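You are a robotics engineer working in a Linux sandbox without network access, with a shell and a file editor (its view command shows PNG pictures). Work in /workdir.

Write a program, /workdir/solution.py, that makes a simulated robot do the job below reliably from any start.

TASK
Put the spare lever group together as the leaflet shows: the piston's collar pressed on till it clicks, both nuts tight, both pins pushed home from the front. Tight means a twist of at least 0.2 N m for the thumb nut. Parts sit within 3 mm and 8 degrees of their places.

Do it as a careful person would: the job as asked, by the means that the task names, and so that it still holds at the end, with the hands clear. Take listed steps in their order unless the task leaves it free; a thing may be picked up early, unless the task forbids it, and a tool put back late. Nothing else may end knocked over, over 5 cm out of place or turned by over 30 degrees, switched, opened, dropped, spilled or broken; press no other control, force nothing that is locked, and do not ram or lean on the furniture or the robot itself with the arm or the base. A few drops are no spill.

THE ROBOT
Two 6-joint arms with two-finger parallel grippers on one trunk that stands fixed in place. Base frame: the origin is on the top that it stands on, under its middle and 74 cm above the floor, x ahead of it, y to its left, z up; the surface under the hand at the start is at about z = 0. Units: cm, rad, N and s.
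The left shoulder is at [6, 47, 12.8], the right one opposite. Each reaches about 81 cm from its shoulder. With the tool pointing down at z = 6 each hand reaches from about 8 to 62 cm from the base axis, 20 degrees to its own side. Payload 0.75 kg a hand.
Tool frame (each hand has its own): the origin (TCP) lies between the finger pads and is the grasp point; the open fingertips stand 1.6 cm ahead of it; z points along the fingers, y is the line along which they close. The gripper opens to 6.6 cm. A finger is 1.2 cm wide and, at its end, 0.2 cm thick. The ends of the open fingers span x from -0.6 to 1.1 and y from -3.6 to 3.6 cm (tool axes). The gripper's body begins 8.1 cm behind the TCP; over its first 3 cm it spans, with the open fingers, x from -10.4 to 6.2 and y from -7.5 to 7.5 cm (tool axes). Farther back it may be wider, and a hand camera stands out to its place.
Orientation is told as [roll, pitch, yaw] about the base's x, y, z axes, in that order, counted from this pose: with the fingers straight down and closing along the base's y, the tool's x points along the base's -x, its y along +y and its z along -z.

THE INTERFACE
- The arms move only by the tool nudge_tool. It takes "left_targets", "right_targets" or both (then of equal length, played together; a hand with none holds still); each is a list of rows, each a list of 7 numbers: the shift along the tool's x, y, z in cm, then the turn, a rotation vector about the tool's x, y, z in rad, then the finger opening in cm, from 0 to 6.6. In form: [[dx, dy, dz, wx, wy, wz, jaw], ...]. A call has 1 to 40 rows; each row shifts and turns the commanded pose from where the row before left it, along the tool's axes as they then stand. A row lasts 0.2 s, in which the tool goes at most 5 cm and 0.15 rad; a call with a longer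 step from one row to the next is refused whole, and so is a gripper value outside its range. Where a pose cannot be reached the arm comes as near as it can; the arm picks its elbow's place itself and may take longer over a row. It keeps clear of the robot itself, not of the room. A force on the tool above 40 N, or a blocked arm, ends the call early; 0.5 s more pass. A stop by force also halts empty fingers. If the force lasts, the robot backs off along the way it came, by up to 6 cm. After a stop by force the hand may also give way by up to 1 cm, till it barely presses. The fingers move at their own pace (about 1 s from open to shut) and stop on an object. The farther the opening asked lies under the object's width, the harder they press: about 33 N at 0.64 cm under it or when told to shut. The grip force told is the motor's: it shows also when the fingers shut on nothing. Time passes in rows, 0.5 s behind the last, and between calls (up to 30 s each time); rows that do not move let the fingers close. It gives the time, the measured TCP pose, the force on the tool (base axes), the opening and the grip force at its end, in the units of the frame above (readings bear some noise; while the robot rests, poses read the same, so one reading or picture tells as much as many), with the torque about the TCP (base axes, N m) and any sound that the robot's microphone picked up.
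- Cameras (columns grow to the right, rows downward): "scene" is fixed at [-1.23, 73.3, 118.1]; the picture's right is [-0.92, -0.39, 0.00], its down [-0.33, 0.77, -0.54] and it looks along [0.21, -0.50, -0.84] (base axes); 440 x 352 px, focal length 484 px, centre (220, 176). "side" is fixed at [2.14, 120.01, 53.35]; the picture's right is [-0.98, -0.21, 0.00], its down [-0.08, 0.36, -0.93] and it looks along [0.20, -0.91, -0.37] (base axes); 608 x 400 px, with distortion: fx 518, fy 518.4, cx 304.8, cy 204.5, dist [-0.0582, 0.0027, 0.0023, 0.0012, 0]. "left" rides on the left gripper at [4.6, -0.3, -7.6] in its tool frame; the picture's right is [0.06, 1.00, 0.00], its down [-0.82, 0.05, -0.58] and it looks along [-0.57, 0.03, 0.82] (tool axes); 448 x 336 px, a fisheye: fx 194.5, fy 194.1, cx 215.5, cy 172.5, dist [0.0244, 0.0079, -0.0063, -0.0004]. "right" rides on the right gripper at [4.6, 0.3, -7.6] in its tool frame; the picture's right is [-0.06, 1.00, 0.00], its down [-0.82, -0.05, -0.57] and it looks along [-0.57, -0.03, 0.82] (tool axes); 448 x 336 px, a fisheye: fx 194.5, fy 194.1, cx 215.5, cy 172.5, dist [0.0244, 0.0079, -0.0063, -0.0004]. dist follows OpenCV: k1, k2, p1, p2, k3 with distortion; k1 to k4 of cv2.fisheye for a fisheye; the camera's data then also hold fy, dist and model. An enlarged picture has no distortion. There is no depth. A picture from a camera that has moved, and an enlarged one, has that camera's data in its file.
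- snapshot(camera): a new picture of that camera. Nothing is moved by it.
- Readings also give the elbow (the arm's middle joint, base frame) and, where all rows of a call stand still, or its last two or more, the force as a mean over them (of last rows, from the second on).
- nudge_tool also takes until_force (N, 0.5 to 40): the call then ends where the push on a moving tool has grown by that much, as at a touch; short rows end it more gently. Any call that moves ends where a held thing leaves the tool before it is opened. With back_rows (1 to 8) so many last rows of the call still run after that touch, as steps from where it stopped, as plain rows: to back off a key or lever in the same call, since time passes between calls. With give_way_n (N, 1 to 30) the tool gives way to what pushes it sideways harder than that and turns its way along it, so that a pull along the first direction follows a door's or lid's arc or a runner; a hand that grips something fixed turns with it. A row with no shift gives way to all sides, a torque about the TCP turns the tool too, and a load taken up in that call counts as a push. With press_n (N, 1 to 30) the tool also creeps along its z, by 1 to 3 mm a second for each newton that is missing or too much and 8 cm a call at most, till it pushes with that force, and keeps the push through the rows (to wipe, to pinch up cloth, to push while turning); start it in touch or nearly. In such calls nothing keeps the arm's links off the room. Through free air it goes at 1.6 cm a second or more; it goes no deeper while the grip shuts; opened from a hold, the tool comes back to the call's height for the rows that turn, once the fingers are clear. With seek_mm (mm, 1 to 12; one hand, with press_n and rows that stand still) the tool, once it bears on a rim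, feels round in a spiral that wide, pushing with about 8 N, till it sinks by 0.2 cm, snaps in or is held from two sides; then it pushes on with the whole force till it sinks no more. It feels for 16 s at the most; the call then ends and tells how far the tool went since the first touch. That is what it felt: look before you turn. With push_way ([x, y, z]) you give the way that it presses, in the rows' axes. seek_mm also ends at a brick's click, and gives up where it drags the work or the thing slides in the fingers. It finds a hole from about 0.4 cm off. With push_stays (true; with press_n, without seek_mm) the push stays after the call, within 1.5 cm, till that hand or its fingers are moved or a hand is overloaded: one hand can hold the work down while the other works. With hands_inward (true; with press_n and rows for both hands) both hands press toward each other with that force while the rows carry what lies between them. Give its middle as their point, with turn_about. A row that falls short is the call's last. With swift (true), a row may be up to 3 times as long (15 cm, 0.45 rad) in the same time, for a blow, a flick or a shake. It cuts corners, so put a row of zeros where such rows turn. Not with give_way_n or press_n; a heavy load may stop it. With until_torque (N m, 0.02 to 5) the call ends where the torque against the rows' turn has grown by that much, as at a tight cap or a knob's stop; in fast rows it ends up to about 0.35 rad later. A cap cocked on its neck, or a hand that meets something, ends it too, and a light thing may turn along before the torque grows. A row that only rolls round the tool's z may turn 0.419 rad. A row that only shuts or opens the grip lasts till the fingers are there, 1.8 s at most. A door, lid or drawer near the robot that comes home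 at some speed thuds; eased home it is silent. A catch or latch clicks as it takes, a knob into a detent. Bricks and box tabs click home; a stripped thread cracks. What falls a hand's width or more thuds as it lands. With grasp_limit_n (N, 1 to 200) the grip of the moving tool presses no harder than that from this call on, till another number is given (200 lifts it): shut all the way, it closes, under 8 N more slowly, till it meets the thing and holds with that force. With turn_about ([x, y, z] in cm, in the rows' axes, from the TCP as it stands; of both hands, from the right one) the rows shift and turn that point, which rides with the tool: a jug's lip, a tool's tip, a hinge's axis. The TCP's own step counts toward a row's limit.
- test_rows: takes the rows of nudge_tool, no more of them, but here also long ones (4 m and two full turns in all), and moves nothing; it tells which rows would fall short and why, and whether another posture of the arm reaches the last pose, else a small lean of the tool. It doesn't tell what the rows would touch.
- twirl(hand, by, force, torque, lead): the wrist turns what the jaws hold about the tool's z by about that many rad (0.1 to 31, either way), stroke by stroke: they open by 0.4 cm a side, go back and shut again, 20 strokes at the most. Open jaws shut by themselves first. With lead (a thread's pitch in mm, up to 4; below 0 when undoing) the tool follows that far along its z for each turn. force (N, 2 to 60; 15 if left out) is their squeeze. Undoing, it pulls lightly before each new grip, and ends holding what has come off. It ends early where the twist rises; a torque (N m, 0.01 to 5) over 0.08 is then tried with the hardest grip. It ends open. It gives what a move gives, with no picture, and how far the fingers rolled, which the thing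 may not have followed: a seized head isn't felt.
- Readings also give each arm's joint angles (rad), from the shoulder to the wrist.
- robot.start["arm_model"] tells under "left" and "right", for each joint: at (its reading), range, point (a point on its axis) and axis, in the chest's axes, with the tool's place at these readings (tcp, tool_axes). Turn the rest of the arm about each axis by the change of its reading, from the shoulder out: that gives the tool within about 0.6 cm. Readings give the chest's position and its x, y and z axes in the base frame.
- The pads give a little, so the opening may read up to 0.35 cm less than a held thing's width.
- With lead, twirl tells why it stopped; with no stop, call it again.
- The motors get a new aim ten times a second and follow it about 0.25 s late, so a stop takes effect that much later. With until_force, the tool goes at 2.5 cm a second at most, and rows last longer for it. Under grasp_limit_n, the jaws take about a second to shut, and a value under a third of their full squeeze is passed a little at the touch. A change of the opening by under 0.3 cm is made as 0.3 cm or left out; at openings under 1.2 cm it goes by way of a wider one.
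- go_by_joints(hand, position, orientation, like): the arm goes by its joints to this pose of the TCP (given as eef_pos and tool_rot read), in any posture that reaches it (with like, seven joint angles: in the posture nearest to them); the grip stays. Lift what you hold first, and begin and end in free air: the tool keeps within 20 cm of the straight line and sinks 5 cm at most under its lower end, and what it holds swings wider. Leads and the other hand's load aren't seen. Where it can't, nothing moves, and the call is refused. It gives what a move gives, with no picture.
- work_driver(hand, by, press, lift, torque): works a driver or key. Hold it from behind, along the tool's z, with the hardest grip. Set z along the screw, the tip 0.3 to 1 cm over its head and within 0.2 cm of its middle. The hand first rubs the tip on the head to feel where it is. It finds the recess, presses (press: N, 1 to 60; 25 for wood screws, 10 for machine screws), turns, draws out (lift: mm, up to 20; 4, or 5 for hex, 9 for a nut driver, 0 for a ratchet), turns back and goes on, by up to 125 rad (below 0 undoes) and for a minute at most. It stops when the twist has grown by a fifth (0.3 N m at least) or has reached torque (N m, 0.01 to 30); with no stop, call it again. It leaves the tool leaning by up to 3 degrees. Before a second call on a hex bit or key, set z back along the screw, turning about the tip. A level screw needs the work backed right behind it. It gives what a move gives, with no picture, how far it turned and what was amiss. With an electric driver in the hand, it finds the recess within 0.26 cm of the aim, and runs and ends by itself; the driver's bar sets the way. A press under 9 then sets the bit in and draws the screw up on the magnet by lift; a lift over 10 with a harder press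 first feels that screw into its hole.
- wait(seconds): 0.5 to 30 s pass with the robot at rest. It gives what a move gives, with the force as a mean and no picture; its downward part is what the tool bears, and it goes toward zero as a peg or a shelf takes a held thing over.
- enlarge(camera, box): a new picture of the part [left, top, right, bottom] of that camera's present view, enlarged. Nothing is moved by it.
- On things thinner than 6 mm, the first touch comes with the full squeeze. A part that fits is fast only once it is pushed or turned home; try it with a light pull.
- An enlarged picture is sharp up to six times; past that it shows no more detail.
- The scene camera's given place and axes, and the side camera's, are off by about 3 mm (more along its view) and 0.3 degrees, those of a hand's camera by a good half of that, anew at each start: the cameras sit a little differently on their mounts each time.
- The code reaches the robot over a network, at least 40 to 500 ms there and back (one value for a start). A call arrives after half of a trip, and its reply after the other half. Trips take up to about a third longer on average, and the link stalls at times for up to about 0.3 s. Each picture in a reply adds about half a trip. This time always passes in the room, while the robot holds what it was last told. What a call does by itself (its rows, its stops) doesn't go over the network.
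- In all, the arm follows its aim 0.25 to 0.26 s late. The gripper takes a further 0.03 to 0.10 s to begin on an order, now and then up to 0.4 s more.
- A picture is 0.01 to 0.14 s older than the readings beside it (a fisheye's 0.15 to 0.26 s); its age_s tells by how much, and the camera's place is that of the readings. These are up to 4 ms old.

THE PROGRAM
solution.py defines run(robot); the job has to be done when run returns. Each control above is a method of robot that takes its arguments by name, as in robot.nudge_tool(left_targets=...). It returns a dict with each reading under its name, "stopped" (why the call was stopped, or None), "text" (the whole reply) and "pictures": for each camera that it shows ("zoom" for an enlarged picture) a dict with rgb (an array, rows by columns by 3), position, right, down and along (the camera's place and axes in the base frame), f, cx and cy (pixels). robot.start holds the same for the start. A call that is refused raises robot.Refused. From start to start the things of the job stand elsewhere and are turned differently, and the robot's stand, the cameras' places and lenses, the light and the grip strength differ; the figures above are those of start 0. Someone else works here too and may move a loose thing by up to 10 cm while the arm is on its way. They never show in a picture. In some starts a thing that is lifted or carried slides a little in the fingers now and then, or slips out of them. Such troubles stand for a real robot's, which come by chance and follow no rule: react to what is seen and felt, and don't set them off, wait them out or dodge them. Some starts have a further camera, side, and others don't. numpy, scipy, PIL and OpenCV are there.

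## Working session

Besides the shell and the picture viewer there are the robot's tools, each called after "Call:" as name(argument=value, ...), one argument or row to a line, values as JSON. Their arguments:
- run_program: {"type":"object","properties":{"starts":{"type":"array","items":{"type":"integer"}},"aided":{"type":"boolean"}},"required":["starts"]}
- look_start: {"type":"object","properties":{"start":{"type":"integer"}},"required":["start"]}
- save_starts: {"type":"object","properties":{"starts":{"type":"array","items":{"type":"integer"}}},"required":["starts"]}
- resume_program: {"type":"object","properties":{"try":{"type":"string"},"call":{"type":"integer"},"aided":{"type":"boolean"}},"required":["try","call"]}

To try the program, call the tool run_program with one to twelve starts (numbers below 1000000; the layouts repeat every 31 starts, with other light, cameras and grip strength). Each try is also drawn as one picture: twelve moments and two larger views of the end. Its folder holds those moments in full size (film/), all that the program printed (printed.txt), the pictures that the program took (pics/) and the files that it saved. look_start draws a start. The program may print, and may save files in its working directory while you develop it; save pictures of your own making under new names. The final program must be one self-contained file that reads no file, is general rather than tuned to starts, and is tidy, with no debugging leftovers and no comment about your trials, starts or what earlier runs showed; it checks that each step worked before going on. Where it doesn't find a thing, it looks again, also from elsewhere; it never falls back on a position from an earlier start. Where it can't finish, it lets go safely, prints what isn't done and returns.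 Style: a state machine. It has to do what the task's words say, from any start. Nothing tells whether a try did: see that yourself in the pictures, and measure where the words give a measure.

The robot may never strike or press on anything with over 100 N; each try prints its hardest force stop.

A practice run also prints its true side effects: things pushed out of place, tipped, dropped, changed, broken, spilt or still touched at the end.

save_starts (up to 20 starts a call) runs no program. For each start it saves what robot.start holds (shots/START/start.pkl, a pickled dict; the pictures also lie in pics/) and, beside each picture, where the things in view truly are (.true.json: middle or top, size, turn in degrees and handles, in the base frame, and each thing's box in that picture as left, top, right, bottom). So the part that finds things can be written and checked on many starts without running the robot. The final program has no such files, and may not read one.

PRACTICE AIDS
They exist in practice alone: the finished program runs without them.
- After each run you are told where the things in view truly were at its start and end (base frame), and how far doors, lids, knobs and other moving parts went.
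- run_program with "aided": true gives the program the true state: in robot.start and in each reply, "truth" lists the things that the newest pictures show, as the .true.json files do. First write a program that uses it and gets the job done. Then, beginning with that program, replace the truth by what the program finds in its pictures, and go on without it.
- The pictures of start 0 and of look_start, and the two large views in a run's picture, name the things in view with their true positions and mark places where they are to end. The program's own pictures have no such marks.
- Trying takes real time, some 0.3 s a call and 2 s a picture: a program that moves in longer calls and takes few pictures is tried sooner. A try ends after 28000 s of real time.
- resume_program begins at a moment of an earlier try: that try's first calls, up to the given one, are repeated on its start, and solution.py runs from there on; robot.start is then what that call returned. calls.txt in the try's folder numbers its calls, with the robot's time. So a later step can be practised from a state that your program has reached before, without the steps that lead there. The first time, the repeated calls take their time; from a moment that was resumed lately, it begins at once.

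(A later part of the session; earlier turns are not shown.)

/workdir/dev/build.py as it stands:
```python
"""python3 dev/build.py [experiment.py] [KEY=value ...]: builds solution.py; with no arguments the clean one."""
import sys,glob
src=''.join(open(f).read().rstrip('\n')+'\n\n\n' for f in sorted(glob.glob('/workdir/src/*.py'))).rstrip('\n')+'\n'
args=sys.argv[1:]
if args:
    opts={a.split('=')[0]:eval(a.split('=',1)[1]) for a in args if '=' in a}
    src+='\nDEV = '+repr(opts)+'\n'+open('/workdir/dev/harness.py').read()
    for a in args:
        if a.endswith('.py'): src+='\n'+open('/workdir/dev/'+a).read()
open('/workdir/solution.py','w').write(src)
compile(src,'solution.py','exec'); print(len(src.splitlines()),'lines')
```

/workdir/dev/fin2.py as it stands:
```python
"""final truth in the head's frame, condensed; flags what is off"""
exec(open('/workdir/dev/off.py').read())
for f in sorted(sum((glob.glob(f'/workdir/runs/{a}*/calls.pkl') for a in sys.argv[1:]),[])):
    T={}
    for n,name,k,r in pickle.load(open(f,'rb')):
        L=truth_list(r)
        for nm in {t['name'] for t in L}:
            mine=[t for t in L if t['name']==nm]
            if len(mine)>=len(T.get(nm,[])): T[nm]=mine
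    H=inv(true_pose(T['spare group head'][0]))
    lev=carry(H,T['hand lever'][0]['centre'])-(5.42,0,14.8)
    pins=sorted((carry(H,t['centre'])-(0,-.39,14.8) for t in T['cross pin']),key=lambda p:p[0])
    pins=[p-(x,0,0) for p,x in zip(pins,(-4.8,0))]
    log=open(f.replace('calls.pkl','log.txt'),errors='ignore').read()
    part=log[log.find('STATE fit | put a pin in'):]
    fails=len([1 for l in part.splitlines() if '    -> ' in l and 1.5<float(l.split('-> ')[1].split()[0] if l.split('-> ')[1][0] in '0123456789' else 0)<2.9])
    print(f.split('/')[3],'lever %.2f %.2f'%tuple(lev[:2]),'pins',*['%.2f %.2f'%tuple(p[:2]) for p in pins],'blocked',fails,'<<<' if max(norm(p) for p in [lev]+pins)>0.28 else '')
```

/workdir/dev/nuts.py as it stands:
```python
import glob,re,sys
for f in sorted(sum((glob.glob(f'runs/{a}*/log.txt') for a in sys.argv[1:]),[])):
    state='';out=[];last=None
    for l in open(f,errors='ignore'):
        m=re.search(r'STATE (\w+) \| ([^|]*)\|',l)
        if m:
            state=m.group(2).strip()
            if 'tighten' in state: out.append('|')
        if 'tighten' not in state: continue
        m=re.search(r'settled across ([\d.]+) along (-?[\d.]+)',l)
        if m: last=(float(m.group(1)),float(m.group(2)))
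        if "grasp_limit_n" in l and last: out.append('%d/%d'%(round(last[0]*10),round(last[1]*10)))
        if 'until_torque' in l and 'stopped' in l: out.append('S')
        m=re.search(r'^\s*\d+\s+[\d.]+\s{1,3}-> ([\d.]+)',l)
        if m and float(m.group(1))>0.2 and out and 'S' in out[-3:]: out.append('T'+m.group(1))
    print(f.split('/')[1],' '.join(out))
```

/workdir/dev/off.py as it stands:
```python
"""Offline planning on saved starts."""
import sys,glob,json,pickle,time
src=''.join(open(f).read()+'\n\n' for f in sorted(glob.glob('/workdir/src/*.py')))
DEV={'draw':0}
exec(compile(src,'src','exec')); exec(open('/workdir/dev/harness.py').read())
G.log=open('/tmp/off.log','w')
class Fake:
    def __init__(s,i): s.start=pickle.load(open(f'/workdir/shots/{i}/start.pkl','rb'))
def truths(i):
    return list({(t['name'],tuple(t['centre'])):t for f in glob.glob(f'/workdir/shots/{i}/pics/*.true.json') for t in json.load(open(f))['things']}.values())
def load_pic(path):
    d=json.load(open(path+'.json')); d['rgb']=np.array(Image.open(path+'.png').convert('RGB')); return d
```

Call:
run_program(
  starts=[152,153,154,155,156,157,158,159,160,161,162,182],
  aided=true,
)

```text
start 152: the program ran to its end; ended at 1560 s after 836 calls; force stops 0; side effects: none; picture: runs/060_start152/film.png
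truly, at the start (base frame, cm): spare group head middle [24.3, -4.6, 7.9], turned 2.0 degrees; cylinder liner middle [12.3, 10.4, 3.2], turned 110.0 degrees; piston middle [43.8, 22.2, 6.4], turned -31.0 degrees; piston seal middle [19.8, 20.1, 0.4], turned 170.0 degrees; piston seal middle [25.1, 10.8, 0.4], turned -3.0 degrees; spacer ring middle [40.8, -4.0, 0.4], turned 131.0 degrees; cylinder cover middle [22.7, -19.9, 2.3], turned -89.0 degrees; hand lever middle [34.3, -26.3, 3.9], turned -89.0 degrees; cross pin middle [25.8, -29.4, 3.4], turned -89.0 degrees; cross pin middle [25.9, -34.4, 3.4], turned -89.0 degrees; piston collar middle [31.7, 21.1, 0.8], turned 137.0 degrees; thumb nut middle [15.9, -29.1, 1.6], turned -89.0 degrees; thumb nut middle [16.0, -35.1, 1.6], turned -89.0 degrees; crank nut middle [36.6, 48.4, 16.3], turned -90.0 degrees; mill crank middle [36.6, 44.2, 16.3], turned -90.0 degrees; mill hopper middle [36.6, 48.4, 11.5], turned -90.0 degrees
truly, at the end (base frame, cm): spare group head middle [24.3, -4.6, 7.9], turned 2.0 degrees; cylinder liner middle [20.3, -4.7, 6.4], turned -154.0 degrees; piston middle [20.3, -4.7, 9.4], turned -178.0 degrees; piston seal middle [20.3, -4.7, 4.2], turned -65.0 degrees; piston seal middle [20.3, -4.7, 5.8], turned 69.0 degrees; spacer ring middle [20.3, -4.7, 5.0], turned 145.0 degrees; cylinder cover middle [20.4, -4.7, 10.1], turned -178.0 degrees; hand lever middle [25.7, -4.5, 14.8], turned 2.0 degrees; cross pin middle [15.5, -5.3, 14.8], turned 3.0 degrees; cross pin middle [20.3, -5.1, 14.8], turned 4.0 degrees; piston collar middle [20.3, -4.7, 7.1], turned -115.0 degrees; thumb nut middle [20.5, -9.3, 11.4], turned -164.0 degrees; thumb nut middle [20.2, -0.1, 11.4], turned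 129.0 degrees; crank nut middle [36.6, 48.4, 16.3], turned -90.0 degrees; mill crank middle [36.6, 44.2, 16.3], turned -90.0 degrees; mill hopper middle [36.6, 48.4, 11.5], turned -90.0 degrees
[394] T: start a thumb nut: the right arm fell short
[836] The lever group is put together.
calls 836 t 1559.8 real 1016 cpu 85

start 153: the program ran to its end; ended at 1618 s after 870 calls; force stops 0; side effects: none; picture: runs/060_start153/film.png
truly, at the start (base frame, cm): spare group head middle [31.1, 1.1, 7.9], turned -90.0 degrees; cylinder liner middle [43.3, 20.6, 3.2], turned 120.0 degrees; piston middle [33.7, 29.7, 6.4], turned -71.0 degrees; piston seal middle [15.8, 3.6, 0.4], turned -114.0 degrees; piston seal middle [13.1, -5.2, 0.4], turned -141.0 degrees; spacer ring middle [42.7, -3.2, 0.4], turned -97.0 degrees; cylinder cover middle [28.0, -21.6, 2.3], turned -99.0 degrees; hand lever middle [38.4, -29.9, 3.9], turned -99.0 degrees; cross pin middle [29.4, -31.4, 3.4], turned -99.0 degrees; cross pin middle [28.6, -36.4, 3.4], turned -99.0 degrees; piston collar middle [24.7, 19.6, 0.8], turned -86.0 degrees; thumb nut middle [20.8, -27.9, 1.6], turned 59.0 degrees; thumb nut middle [18.8, -35.3, 1.6], turned -99.0 degrees; crank nut middle [36.6, 48.4, 16.3], turned -90.0 degrees; mill crank middle [36.6, 44.2, 16.3], turned -90.0 degrees; mill hopper middle [36.6, 48.4, 11.5], turned -90.0 degrees
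truly, at the end (base frame, cm): spare group head middle [31.1, 1.1, 7.9], turned -90.0 degrees; cylinder liner middle [31.2, 5.2, 6.4], turned -158.0 degrees; piston middle [31.2, 5.1, 9.4], turned 90.0 degrees; piston seal middle [31.2, 5.1, 4.2], turned 67.0 degrees; piston seal middle [31.1, 5.1, 5.8], turned -45.0 degrees; cylinder cover middle [31.2, 5.1, 10.1], turned 90.0 degrees; hand lever middle [31.2, -0.3, 14.8], turned -90.0 degrees; cross pin middle [30.8, 9.9, 14.8], turned -90.0 degrees; cross pin middle [30.8, 5.1, 14.8], turned -87.0 degrees; piston collar middle [31.2, 5.1, 7.1], turned -69.0 degrees; thumb nut middle [26.5, 5.2, 11.4], turned -27.0 degrees; thumb nut middle [35.8, 5.1, 11.4], turned -110.0 degrees; crank nut middle [36.6, 48.4, 16.3], turned -90.0 degrees; mill crank middle [36.6, 44.2, 16.3], turned -90.0 degrees; mill hopper middle [36.6, 48.4, 11.5], turned -90.0 degrees; ring burr middle [36.6, 48.4, 8.0], turned -90.0 degrees
[870] The lever group is put together.
calls 870 t 1618.3 real 1049 cpu 96

start 154: the program ran to its end; ended at 1639 s after 942 calls; force stops 0; side effects: none; picture: runs/060_start154/film.png
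truly, at the start (base frame, cm): spare group head middle [14.6, 24.3, 7.9], turned 166.0 degrees; cylinder liner middle [36.7, 29.6, 3.2], turned 112.0 degrees; piston middle [45.2, 30.8, 6.4], turned -100.0 degrees; piston seal middle [22.2, 39.5, 0.4], turned -91.0 degrees; piston seal middle [10.8, 1.2, 0.4], turned -136.0 degrees; spacer ring middle [33.1, 13.0, 0.4], turned 45.0 degrees; cylinder cover middle [28.0, -16.3, 2.3], turned -84.0 degrees; hand lever middle [40.2, -21.6, 3.9], turned -84.0 degrees; cross pin middle [32.0, -25.4, 3.4], turned -84.0 degrees; cross pin middle [32.5, -30.4, 3.4], turned -84.0 degrees; piston collar middle [41.0, 12.9, 0.8], turned -118.0 degrees; thumb nut middle [22.1, -26.0, 1.6], turned -84.0 degrees; thumb nut middle [22.7, -32.0, 1.6], turned -84.0 degrees; parts board middle [31.2, -22.5, 2.4], turned -84.0 degrees; mill crank middle [36.6, 49.2, 16.3], turned -90.0 degrees; lever group leaflet middle [59.3, 3.6, 13.3], turned -90.0 degrees
truly, at the end (base frame, cm): spare group head middle [14.6, 24.3, 7.9], turned 166.0 degrees; cylinder liner middle [18.4, 23.2, 6.4], turned 98.0 degrees; piston middle [18.4, 23.3, 9.4], turned -14.0 degrees; piston seal middle [18.4, 23.2, 5.8], turned 165.0 degrees; piston seal middle [18.5, 23.3, 4.2], turned 99.0 degrees; spacer ring middle [18.5, 23.3, 5.0], turned -44.0 degrees; cylinder cover middle [18.4, 23.3, 10.1], turned 166.0 degrees; hand lever middle [13.2, 24.5, 14.8], turned 166.0 degrees; cross pin middle [23.2, 22.5, 14.8], turned 167.0 degrees; cross pin middle [18.5, 23.7, 14.8], turned 168.0 degrees; piston collar middle [18.4, 23.3, 7.1], turned -99.0 degrees; thumb nut middle [19.6, 27.8, 11.4], turned -119.0 degrees; thumb nut middle [17.4, 18.9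, 11.4], turned -126.0 degrees; mill crank middle [36.6, 49.2, 16.3], turned -90.0 degrees; crank nut middle [36.6, 53.4, 16.3], turned -90.0 degrees; mill hopper middle [36.6, 53.4, 11.5], turned -90.0 degrees
[202] T: put the spacer ring on: the spacer ring is not where it was
[942] The lever group is put together.
calls 942 t 1638.7 real 1092 cpu 116

start 155: the program ran to its end; ended at 1644 s after 867 calls; force stops 0; side effects: none; picture: runs/060_start155/film.png
truly, at the start (base frame, cm): spare group head middle [27.0, 6.0, 7.9], turned 89.0 degrees; cylinder liner middle [47.2, 15.1, 3.2], turned 58.0 degrees; piston middle [42.8, 34.7, 6.4], turned -104.0 degrees; piston seal middle [23.0, 31.2, 0.4], turned -112.0 degrees; piston seal middle [28.5, 39.6, 0.4], turned -136.0 degrees; spacer ring middle [39.2, 6.1, 0.4], turned 13.0 degrees; cylinder cover middle [29.2, -18.7, 2.3], turned -63.0 degrees; hand lever middle [42.4, -19.5, 3.9], turned -63.0 degrees; cross pin middle [36.0, -26.0, 3.4], turned -63.0 degrees; cross pin middle [38.2, -30.4, 3.4], turned -63.0 degrees; piston collar middle [34.5, 25.3, 0.8], turned -52.0 degrees; thumb nut middle [26.9, -29.9, 1.6], turned -63.0 degrees; thumb nut middle [31.8, -35.2, 1.6], turned 98.0 degrees; parts board middle [34.3, -23.4, 2.4], turned -63.0 degrees; lever group leaflet middle [64.3, 2.2, 13.3], turned -91.0 degrees
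truly, at the end (base frame, cm): spare group head middle [27.0, 5.9, 7.9], turned 89.0 degrees; cylinder liner middle [27.0, 2.0, 6.4], turned 56.0 degrees; piston middle [26.9, 2.0, 9.4], turned 89.0 degrees; piston seal middle [27.0, 2.0, 4.2], turned -127.0 degrees; piston seal middle [27.0, 2.0, 5.8], turned -153.0 degrees; spacer ring middle [27.0, 2.0, 5.0], turned 23.0 degrees; cylinder cover middle [27.0, 2.0, 10.1], turned 89.0 degrees; hand lever middle [27.0, 7.3, 14.8], turned 89.0 degrees; cross pin middle [27.3, -2.9, 14.8], turned 88.0 degrees; cross pin middle [27.3, 1.9, 14.8], turned 86.0 degrees; piston collar middle [26.9, 2.0, 7.1], turned -70.0 degrees; thumb nut middle [31.6, 1.9, 11.4], turned -57.0 degrees; thumb nut middle [22.4, 2.0, 11.4], turned 114.0 degrees; mill crank middle [41.6, 49.2, 16.3], turned -90.0 degrees; crank nut middle [41.6, 53.4, 16.3], turned -90.0 degrees; mill hopper middle [41.6, 53.4, 11.5], turned -90.0 degrees
[287] T: put the collar on: the left arm stopped in row 6 (left hand): the held thing left the tool; the comman
[368] T: put the cover on: the right arm stopped in row 5 (right hand): the held thing left the tool; the comma
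[867] The lever group is put together.
calls 867 t 1643.6 real 1058 cpu 93

start 156: the program ran to its end; ended at 1479 s after 878 calls; force stops 0; side effects: none; picture: runs/060_start156/film.png
truly, at the start (base frame, cm): spare group head middle [23.4, 8.9, 7.9], turned -102.0 degrees; cylinder liner middle [47.9, 23.4, 3.2], turned -120.0 degrees; piston middle [44.1, 35.9, 6.4], turned -99.0 degrees; piston seal middle [35.8, 41.3, 0.4], turned -61.0 degrees; piston seal middle [41.5, 12.2, 0.4], turned -153.0 degrees; spacer ring middle [25.0, 39.7, 0.4], turned 92.0 degrees; cylinder cover middle [36.4, -17.5, 2.3], turned -124.0 degrees; hand lever middle [42.3, -29.4, 3.9], turned -124.0 degrees; cross pin middle [33.5, -27.0, 3.4], turned -124.0 degrees; cross pin middle [30.7, -31.1, 3.4], turned -124.0 degrees; piston collar middle [37.1, 26.4, 0.8], turned -92.0 degrees; thumb nut middle [25.6, -21.1, 1.6], turned -124.0 degrees; thumb nut middle [20.6, -26.3, 1.6], turned 165.0 degrees; parts board middle [34.8, -24.3, 2.4], turned -124.0 degrees; mill crank middle [41.6, 49.2, 16.3], turned -90.0 degrees; lever group leaflet middle [64.2, 3.4, 13.3], turned -90.0 degrees
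truly, at the end (base frame, cm): spare group head middle [23.4, 8.9, 7.9], turned -102.0 degrees; cylinder liner middle [24.3, 12.8, 6.4], turned -45.0 degrees; piston middle [24.3, 12.8, 9.4], turned -101.0 degrees; piston seal middle [24.3, 12.8, 4.2], turned -23.0 degrees; piston seal middle [24.3, 12.8, 5.8], turned -179.0 degrees; spacer ring middle [24.3, 12.8, 5.0], turned -130.0 degrees; cylinder cover middle [24.3, 12.8, 10.1], turned -102.0 degrees; hand lever middle [23.3, 7.5, 14.8], turned -101.0 degrees; cross pin middle [24.8, 17.6, 14.8], turned -100.0 degrees; cross pin middle [23.9, 12.9, 14.8], turned -91.0 degrees; piston collar middle [24.3, 12.8, 7.1], turned -95.0 degrees; thumb nut middle [19.8, 13.8, 11.4], turned -72.0 degrees; thumb nut middle [28.8, 11.9, 11.4], turned -130.0 degrees; mill crank middle [41.6, 49.2, 16.3], turned -90.0 degrees; crank nut middle [41.6, 53.4, 16.3], turned -90.0 degrees; mill hopper middle [41.6, 53.4, 11.5], turned -90.0 degrees
[278] T: put the collar on: the collar is not where it was
[878] The lever group is put together.
calls 878 t 1478.7 real 1076 cpu 145

start 157: the program ran to its end; ended at 1404 s after 846 calls; force stops 0; side effects: none; picture: runs/060_start157/film.png
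truly, at the start (base frame, cm): spare group head middle [32.9, 3.6, 7.9], turned -80.0 degrees; cylinder liner middle [21.7, 37.9, 3.2], turned -173.0 degrees; piston middle [49.1, 34.1, 6.4], turned -100.0 degrees; piston seal middle [36.1, 32.9, 0.4], turned 53.0 degrees; piston seal middle [14.2, 13.0, 0.4], turned 41.0 degrees; spacer ring middle [47.2, 20.2, 0.4], turned -112.0 degrees; cylinder cover middle [24.7, -17.2, 2.3], turned -91.0 degrees; hand lever middle [36.1, -23.9, 3.9], turned -91.0 degrees; cross pin middle [27.4, -26.7, 3.4], turned -91.0 degrees; cross pin middle [27.4, -31.7, 3.4], turned -91.0 degrees; piston collar middle [39.5, 22.7, 0.8], turned -121.0 degrees; thumb nut middle [17.3, -24.8, 1.6], turned 13.0 degrees; thumb nut middle [17.5, -32.1, 1.6], turned -91.0 degrees; parts board middle [27.1, -23.7, 2.4], turned -91.0 degrees; lever group leaflet middle [64.5, 3.9, 13.3], turned -89.0 degrees
truly, at the end (base frame, cm): spare group head middle [32.9, 3.6, 7.9], turned -80.0 degrees; cylinder liner middle [32.2, 7.5, 6.4], turned 168.0 degrees; piston middle [32.1, 7.5, 9.4], turned -79.0 degrees; piston seal middle [32.2, 7.5, 5.8], turned 153.0 degrees; piston seal middle [32.2, 7.5, 4.2], turned 73.0 degrees; spacer ring middle [32.2, 7.5, 5.0], turned -21.0 degrees; cylinder cover middle [32.1, 7.5, 10.1], turned 100.0 degrees; hand lever middle [33.2, 2.2, 14.8], turned -80.0 degrees; cross pin middle [30.9, 12.1, 14.8], turned -72.0 degrees; cross pin middle [31.8, 7.4, 14.8], turned -75.0 degrees; piston collar middle [32.1, 7.5, 7.1], turned -140.0 degrees; thumb nut middle [36.7, 8.4, 11.4], turned 166.0 degrees; thumb nut middle [27.6, 6.7, 11.4], turned 123.0 degrees; mill crank middle [41.6, 49.2, 16.3], turned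 -90.0 degrees; crank nut middle [41.6, 53.4, 16.3], turned -90.0 degrees; mill hopper middle [41.6, 53.4, 11.5], turned -90.0 degrees
[846] The lever group is put together.
calls 846 t 1404.3 real 948 cpu 88

start 158: the program ran to its end; ended at 1471 s after 915 calls; force stops 0; side effects: none; picture: runs/060_start158/film.png
truly, at the start (base frame, cm): spare group head middle [36.1, -8.2, 7.9], turned -179.0 degrees; cylinder liner middle [37.7, 19.5, 3.2], turned 19.0 degrees; piston middle [47.2, 18.3, 6.4], turned -106.0 degrees; piston seal middle [18.4, 26.0, 0.4], turned -177.0 degrees; piston seal middle [25.3, 3.7, 0.4], turned -72.0 degrees; spacer ring middle [45.9, 10.0, 0.4], turned -158.0 degrees; cylinder cover middle [27.8, -27.5, 2.3], turned -93.0 degrees; hand lever middle [39.0, -34.7, 3.9], turned -93.0 degrees; cross pin middle [30.2, -37.1, 3.4], turned -93.0 degrees; cross pin middle [30.0, -42.1, 3.4], turned -93.0 degrees; piston collar middle [38.9, 2.8, 0.8], turned -80.0 degrees; thumb nut middle [20.4, -36.2, 1.6], turned -93.0 degrees; thumb nut middle [19.3, -43.9, 1.6], turned -27.0 degrees; crank nut middle [41.6, 43.4, 16.3], turned -90.0 degrees; mill hopper middle [41.6, 43.4, 11.5], turned -90.0 degrees; mill crank middle [41.6, 39.2, 16.3], turned -90.0 degrees
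truly, at the end (base frame, cm): spare group head middle [36.1, -8.2, 7.9], turned -179.0 degrees; cylinder liner middle [40.1, -8.2, 6.4], turned -112.0 degrees; piston middle [40.1, -8.2, 9.4], turned -179.0 degrees; piston seal middle [40.1, -8.2, 5.8], turned 68.0 degrees; piston seal middle [40.1, -8.2, 4.2], turned -98.0 degrees; spacer ring middle [40.0, -8.2, 5.0], turned 133.0 degrees; cylinder cover middle [40.1, -8.2, 10.1], turned -179.0 degrees; hand lever middle [34.7, -8.3, 14.8], turned -179.0 degrees; cross pin middle [44.9, -7.6, 14.8], turned -30.0 degrees; cross pin middle [40.1, -7.8, 14.8], turned -36.0 degrees; piston collar middle [40.1, -8.2, 7.1], turned -22.0 degrees; thumb nut middle [40.2, -12.8, 11.4], turned -172.0 degrees; thumb nut middle [40.0, -3.6, 11.4], turned 103.0 degrees; crank nut middle [41.6, 43.4, 16.3], turned -90.0 degrees; mill crank middle [41.6, 39.2, 16.3], turned -90.0 degrees; mill hopper middle [41.6, 43.4, 11.5], turned -90.0 degrees
[710] T: tighten a thumb nut: the fingers are not level with the thumb nut
[915] The lever group is put together.
calls 915 t 1470.5 real 1006 cpu 90

start 159: the program ran to its end; ended at 1469 s after 898 calls; force stops 0; side effects: none; picture: runs/060_start159/film.png
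truly, at the start (base frame, cm): spare group head middle [30.5, 7.2, 7.9], turned -99.0 degrees; cylinder liner middle [44.3, 16.4, 3.2], turned -71.0 degrees; piston middle [49.2, 34.8, 6.4], turned -64.0 degrees; piston seal middle [23.7, 31.1, 0.4], turned 146.0 degrees; piston seal middle [17.0, 0.6, 0.4], turned -157.0 degrees; spacer ring middle [45.0, 5.6, 0.4], turned 44.0 degrees; cylinder cover middle [27.8, -16.8, 2.3], turned -109.0 degrees; hand lever middle [36.5, -26.8, 3.9], turned -109.0 degrees; cross pin middle [27.4, -26.8, 3.4], turned -109.0 degrees; cross pin middle [25.8, -31.5, 3.4], turned -109.0 degrees; piston collar middle [32.0, 26.3, 0.8], turned 108.0 degrees; thumb nut middle [18.2, -23.1, 1.6], turned -109.0 degrees; thumb nut middle [16.3, -28.8, 1.6], turned -109.0 degrees; parts board middle [28.0, -23.8, 2.4], turned -109.0 degrees; lever group leaflet middle [62.7, -1.2, 13.3], turned -91.0 degrees; mill crank middle [41.6, 49.2, 16.3], turned -90.0 degrees
truly, at the end (base frame, cm): spare group head middle [30.5, 7.2, 7.9], turned -99.0 degrees; cylinder liner middle [31.1, 11.2, 6.4], turned -77.0 degrees; piston middle [31.1, 11.2, 9.4], turned -99.0 degrees; cylinder cover middle [31.1, 11.1, 10.1], turned 81.0 degrees; hand lever middle [30.3, 5.8, 14.8], turned -99.0 degrees; cross pin middle [31.4, 16.0, 14.8], turned -90.0 degrees; cross pin middle [30.7, 11.2, 14.8], turned -89.0 degrees; thumb nut middle [26.5, 11.9, 11.4], turned -84.0 degrees; thumb nut middle [35.6, 10.5, 11.4], turned 0.0 degrees; mill crank middle [41.6, 49.2, 16.3], turned -90.0 degrees; crank nut middle [41.6, 53.4, 16.3], turned -90.0 degrees; mill hopper middle [41.6, 53.4, 11.5], turned -90.0 degrees; ring burr middle [41.6, 53.4, 8.0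], turned -90.0 degrees; cone burr middle [41.6, 53.4, 8.6], turned -90.0 degrees; worn cone burr middle [27.6, 46.4, 2.0], turned -90.0 degrees; coffee mill middle [41.6, 53.4, 8.2], turned -90.0 degrees
[408] T: start a thumb nut: no free way for the right arm
[409] T: start a thumb nut: no free way for the right arm
[518] T: start a thumb nut: the thumb nut is not where it was
[898] The lever group is put together.
calls 898 t 1468.8 real 987 cpu 102

start 160: the program ran to its end; ended at 1360 s after 851 calls; force stops 0; side effects: none; picture: runs/060_start160/film.png
truly, at the start (base frame, cm): spare group head middle [36.8, -7.1, 7.9], turned 12.0 degrees; cylinder liner middle [37.6, 12.2, 3.2], turned 84.0 degrees; piston middle [43.7, 23.6, 6.4], turned -108.0 degrees; piston seal middle [21.6, 22.0, 0.4], turned 66.0 degrees; piston seal middle [13.9, 1.3, 0.4], turned -15.0 degrees; spacer ring middle [30.5, 26.8, 0.4], turned 137.0 degrees; cylinder cover middle [35.6, -24.0, 2.3], turned -95.0 degrees; hand lever middle [46.5, -31.5, 3.9], turned -95.0 degrees; cross pin middle [37.7, -33.7, 3.4], turned -95.0 degrees; cross pin middle [37.3, -38.7, 3.4], turned -95.0 degrees; piston collar middle [25.7, 14.2, 0.8], turned -96.0 degrees; thumb nut middle [26.0, -31.9, 1.6], turned 175.0 degrees; thumb nut middle [27.4, -38.4, 1.6], turned -95.0 degrees; parts board middle [37.6, -30.7, 2.4], turned -95.0 degrees; lever group leaflet middle [64.2, -6.6, 13.3], turned -90.0 degrees; mill crank middle [41.6, 39.2, 16.3], turned -90.0 degrees
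truly, at the end (base frame, cm): spare group head middle [36.8, -7.1, 7.9], turned 12.0 degrees; cylinder liner middle [33.0, -7.9, 6.4], turned -101.0 degrees; piston middle [33.0, -8.0, 9.4], turned 12.0 degrees; piston seal middle [33.0, -8.0, 4.2], turned -146.0 degrees; piston seal middle [33.0, -8.0, 5.8], turned -80.0 degrees; spacer ring middle [33.0, -8.0, 5.0], turned -91.0 degrees; cylinder cover middle [33.0, -8.0, 10.1], turned -168.0 degrees; hand lever middle [38.3, -6.8, 14.8], turned 12.0 degrees; cross pin middle [28.4, -9.4, 14.8], turned 13.0 degrees; cross pin middle [33.1, -8.4, 14.8], turned 12.0 degrees; piston collar middle [33.0, -8.0, 7.1], turned -53.0 degrees; thumb nut middle [33.9, -12.5, 11.4], turned 135.0 degrees; thumb nut middle [32.0, -3.5, 11.4], turned -67.0 degrees; crank nut middle [41.6, 43.4, 16.3], turned -90.0 degrees; mill crank middle [41.6, 39.2, 16.3], turned -90.0 degrees; mill hopper middle [41.6, 43.4, 11.5], turned -90.0 degrees
[93] T: put the liner in: the liner is not where it was
[503] T: start a thumb nut: the thumb nut is not where it was
[851] The lever group is put together.
calls 851 t 1359.5 real 992 cpu 103

start 161: the program ran to its end; ended at 1561 s after 834 calls; force stops 0; side effects: none; picture: runs/060_start161/film.png
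truly, at the start (base frame, cm): spare group head middle [23.3, -0.9, 7.9], turned -154.0 degrees; cylinder liner middle [38.3, 18.2, 3.2], turned 11.0 degrees; piston middle [42.7, 27.5, 6.4], turned -118.0 degrees; piston seal middle [15.1, 18.6, 0.4], turned 135.0 degrees; piston seal middle [41.1, -0.8, 0.4], turned 45.0 degrees; spacer ring middle [25.9, 31.8, 0.4], turned 49.0 degrees; cylinder cover middle [22.0, -18.7, 2.3], turned -96.0 degrees; hand lever middle [32.8, -26.4, 3.9], turned -96.0 degrees; cross pin middle [24.0, -28.4, 3.4], turned -96.0 degrees; cross pin middle [23.5, -33.4, 3.4], turned -96.0 degrees; piston collar middle [25.2, 15.9, 0.8], turned -120.0 degrees; thumb nut middle [14.2, -26.9, 1.6], turned -96.0 degrees; thumb nut middle [13.6, -32.9, 1.6], turned -96.0 degrees; crank nut middle [36.6, 48.4, 16.3], turned -90.0 degrees; mill crank middle [36.6, 44.2, 16.3], turned -90.0 degrees; mill hopper middle [36.6, 48.4, 11.5], turned -90.0 degrees
truly, at the end (base frame, cm): spare group head middle [23.3, -0.9, 7.9], turned -154.0 degrees; cylinder liner middle [27.0, 0.8, 6.4], turned -143.0 degrees; piston middle [26.9, 0.8, 9.4], turned -154.0 degrees; piston seal middle [26.9, 0.8, 4.2], turned -145.0 degrees; piston seal middle [26.9, 0.8, 5.8], turned 24.0 degrees; cylinder cover middle [26.9, 0.8, 10.1], turned -155.0 degrees; hand lever middle [22.1, -1.6, 14.8], turned -154.0 degrees; cross pin middle [31.1, 3.2, 14.8], turned -147.0 degrees; cross pin middle [26.7, 1.1, 14.8], turned -151.0 degrees; piston collar middle [26.9, 0.8, 7.1], turned -64.0 degrees; thumb nut middle [25.0, 5.0, 11.4], turned -136.0 degrees; thumb nut middle [28.9, -3.3, 11.4], turned 177.0 degrees; crank nut middle [36.6, 48.4, 16.3], turned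 -90.0 degrees; mill crank middle [36.6, 44.2, 16.3], turned -90.0 degrees; mill hopper middle [36.6, 48.4, 11.5], turned -90.0 degrees; ring burr middle [36.6, 48.4, 8.0], turned -90.0 degrees
[834] The lever group is put together.
calls 834 t 1560.7 real 1031 cpu 111

start 162: the program ran to its end; ended at 1392 s after 851 calls; force stops 0; side effects: none; picture: runs/060_start162/film.png
truly, at the start (base frame, cm): spare group head middle [38.2, -10.4, 7.9], turned -2.0 degrees; cylinder liner middle [20.1, -7.7, 3.2], turned 103.0 degrees; piston middle [47.6, 24.2, 6.4], turned -82.0 degrees; piston seal middle [35.2, 18.1, 0.4], turned 108.0 degrees; piston seal middle [36.8, 26.3, 0.4], turned 78.0 degrees; spacer ring middle [24.6, 9.3, 0.4], turned -165.0 degrees; cylinder cover middle [36.3, -29.2, 2.3], turned -90.0 degrees; hand lever middle [47.8, -35.7, 3.9], turned -90.0 degrees; cross pin middle [39.2, -38.7, 3.4], turned -90.0 degrees; cross pin middle [39.3, -43.7, 3.4], turned -90.0 degrees; piston collar middle [38.1, 4.8, 0.8], turned -103.0 degrees; thumb nut middle [29.0, -36.3, 1.6], turned -150.0 degrees; thumb nut middle [29.7, -46.2, 1.6], turned 47.0 degrees; crank nut middle [41.6, 43.4, 16.3], turned -90.0 degrees; mill hopper middle [41.6, 43.4, 11.5], turned -90.0 degrees; mill crank middle [41.6, 39.2, 16.3], turned -90.0 degrees
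truly, at the end (base frame, cm): spare group head middle [38.2, -10.4, 7.9], turned -3.0 degrees; cylinder liner middle [34.2, -10.3, 6.4], turned 101.0 degrees; piston middle [34.2, -10.3, 9.4], turned 178.0 degrees; piston seal middle [34.2, -10.3, 4.2], turned 35.0 degrees; piston seal middle [34.2, -10.3, 5.8], turned 31.0 degrees; spacer ring middle [34.2, -10.3, 5.0], turned -100.0 degrees; cylinder cover middle [34.3, -10.3, 10.1], turned 177.0 degrees; hand lever middle [39.6, -10.5, 14.8], turned -3.0 degrees; cross pin middle [29.4, -10.4, 14.8], turned -2.0 degrees; cross pin middle [34.2, -10.7, 14.8], turned -1.0 degrees; piston collar middle [34.2, -10.3, 7.1], turned -139.0 degrees; thumb nut middle [34.4, -5.7, 11.4], turned -172.0 degrees; thumb nut middle [34.0, -14.9, 11.4], turned -24.0 degrees; crank nut middle [41.6, 43.4, 16.3], turned -90.0 degrees; mill crank middle [41.6, 39.2, 16.3], turned -90.0 degrees; mill hopper middle [41.6, 43.4, 11.5], turned -90.0 degrees
[851] The lever group is put together.
calls 851 t 1392.0 real 946 cpu 89

start 182: the program ran to its end; ended at 1590 s after 913 calls; force stops 0; side effects: none; picture: runs/060_start182/film.png
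truly, at the start (base frame, cm): spare group head middle [27.1, -0.5, 7.9], turned 177.0 degrees; cylinder liner middle [41.5, 16.3, 3.2], turned 63.0 degrees; piston middle [42.5, 25.5, 6.4], turned -111.0 degrees; piston seal middle [23.5, 39.2, 0.4], turned -142.0 degrees; piston seal middle [16.3, 16.6, 0.4], turned -166.0 degrees; spacer ring middle [30.7, 26.1, 0.4], turned 108.0 degrees; cylinder cover middle [25.3, -17.4, 2.3], turned -88.0 degrees; hand lever middle [37.0, -23.6, 3.9], turned -88.0 degrees; cross pin middle [28.4, -26.8, 3.4], turned -88.0 degrees; cross pin middle [28.6, -31.8, 3.4], turned -88.0 degrees; piston collar middle [30.9, 12.6, 0.8], turned 46.0 degrees; thumb nut middle [19.6, -25.0, 1.6], turned 177.0 degrees; thumb nut middle [20.0, -34.3, 1.6], turned -102.0 degrees; parts board middle [28.0, -23.8, 2.4], turned -88.0 degrees; lever group leaflet middle [59.2, 3.4, 13.3], turned -90.0 degrees
truly, at the end (base frame, cm): spare group head middle [27.1, -0.5, 7.9], turned 177.0 degrees; cylinder liner middle [31.1, -0.7, 6.4], turned 74.0 degrees; piston middle [31.0, -0.7, 9.4], turned 177.0 degrees; piston seal middle [31.0, -0.7, 4.2], turned 70.0 degrees; piston seal middle [31.0, -0.7, 5.8], turned -106.0 degrees; spacer ring middle [31.1, -0.7, 5.0], turned 135.0 degrees; cylinder cover middle [31.0, -0.6, 10.1], turned 177.0 degrees; hand lever middle [25.6, -0.4, 14.8], turned 177.0 degrees; cross pin middle [35.8, -0.5, 14.8], turned 176.0 degrees; cross pin middle [31.0, -0.3, 14.8], turned 176.0 degrees; piston collar middle [31.0, -0.7, 7.1], turned 44.0 degrees; thumb nut middle [31.3, 3.9, 11.4], turned 155.0 degrees; thumb nut middle [30.8, -5.2, 11.4], turned -49.0 degrees; mill crank middle [36.6, 49.2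, 16.3], turned -90.0 degrees; crank nut middle [36.6, 53.4, 16.3], turned -90.0 degrees; mill hopper middle [36.6, 53.4, 11.5], turned -90.0 degrees
[281] T: put the collar on: the left arm stopped in row 5 (left hand): the held thing left the tool; the comman
[370] T: put the cover on: the right arm stopped in row 5 (right hand): the held thing left the tool; the comma
[913] The lever group is put together.
calls 913 t 1589.4 real 1020 cpu 98
```

```bash
cd /workdir; python3 dev/fin2.py 060; python3 dev/nuts.py 060
python3 dev/build.py >/dev/null; cp solution.py dev/clean_0500.py; python3 dev/build.py x7.py tries=5
```

```text
060_start152 lever -0.02 0.05 pins -0.02 -0.00 -0.02 0.03 blocked 0 
060_start153 lever -0.02 0.10 pins -0.00 0.09 0.00 0.09 blocked 0 
060_start154 lever -0.01 0.14 pins 0.02 0.06 0.07 0.03 blocked 0 
060_start155 lever -0.02 0.02 pins 0.01 -0.06 0.01 0.02 blocked 0 
060_start156 lever -0.03 0.19 pins -0.00 -0.05 -0.02 0.05 blocked 1 
060_start157 lever 0.01 0.05 pins 0.08 -0.10 0.07 -0.03 blocked 0 
060_start158 lever -0.02 0.08 pins -0.01 -0.06 -0.01 0.06 blocked 0 
060_start159 lever -0.01 0.02 pins -0.03 -0.10 0.02 -0.04 blocked 0 
060_start160 lever 0.11 -0.02 pins 0.11 -0.11 0.11 -0.11 blocked 0 
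060_start161 lever -0.03 0.10 pins -0.01 0.12 0.07 0.08 blocked 0 
060_start162 lever -0.02 -0.03 pins 0.01 -0.07 0.02 -0.12 blocked 0 
060_start182 lever 0.08 -0.02 pins 0.11 -0.07 0.12 -0.01 blocked 0 
060_start152 | 1/-1 1/0 1/0 1/0 0/1 0/1 S 1/1 T0.34 | 0/0 0/0 0/1 0/1 0/2 0/2 S 0/2 0/2 S 0/2 0/1 S 0/1 T0.26
060_start153 | 0/0 0/-1 0/1 1/0 1/0 1/-1 2/-1 S 1/-2 T0.32 | 1/-2 0/0 1/2 1/2 1/-2 1/0 0/1 S 0/1 T0.25
060_start154 | 1/0 0/0 0/0 0/1 1/1 S 0/1 T0.39 | 0/0 0/-1 1/-1 1/-1 1/-1 S 1/-1
060_start155 | 1/0 1/0 0/0 0/0 1/0 1/1 S 0/0 T0.27 | 1/-1 0/-1 1/0 2/-1 1/-2 S 0/-2 T0.25
060_start156 | 1/-1 1/-1 1/0 0/0 0/0 0/0 S 1/0 T0.24 | 1/0 1/0 1/0 0/0 0/0 S 0/1 T0.23
060_start157 | 1/1 0/0 1/0 1/0 1/-1 S 0/-1 T0.30 | 1/0 1/-1 1/-1 1/0 0/0 S 0/0 T0.22
060_start158 | 1/1 1/0 1/-1 1/2 0/2 1/1 S 1/1 T0.31 | 1/0 1/-1 1/0 1/0 1/2 S 0/3 1/3 S | 1/5 | 1/-1 S 1/-2 T0.24
060_start159 | 1/0 1/0 1/0 0/0 1/-1 1/0 S 0/-1 T0.36 | 1/-2 0/-2 0/-2 1/-1 0/-1 1/-1 S 1/-1 T0.22
060_start160 | 0/0 0/0 0/0 1/0 S 1/0 T0.28 | 1/-2 1/1 1/1 0/1 1/2 S 0/2 T0.22
060_start161 | 1/-1 1/-1 0/0 0/-2 1/0 S 1/0 T0.38 | 0/0 0/1 0/1 0/1 S 1/0
060_start162 | 1/0 0/0 1/0 1/0 S 1/0 T0.34 | 1/0 1/1 1/1 0/2 S 0/2 T0.31
060_start182 | 1/1 0/0 0/2 0/1 1/2 1/2 S 0/3 T0.32 | 0/-1 1/-1 0/1 0/0 S 0/0
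2968 lines
```

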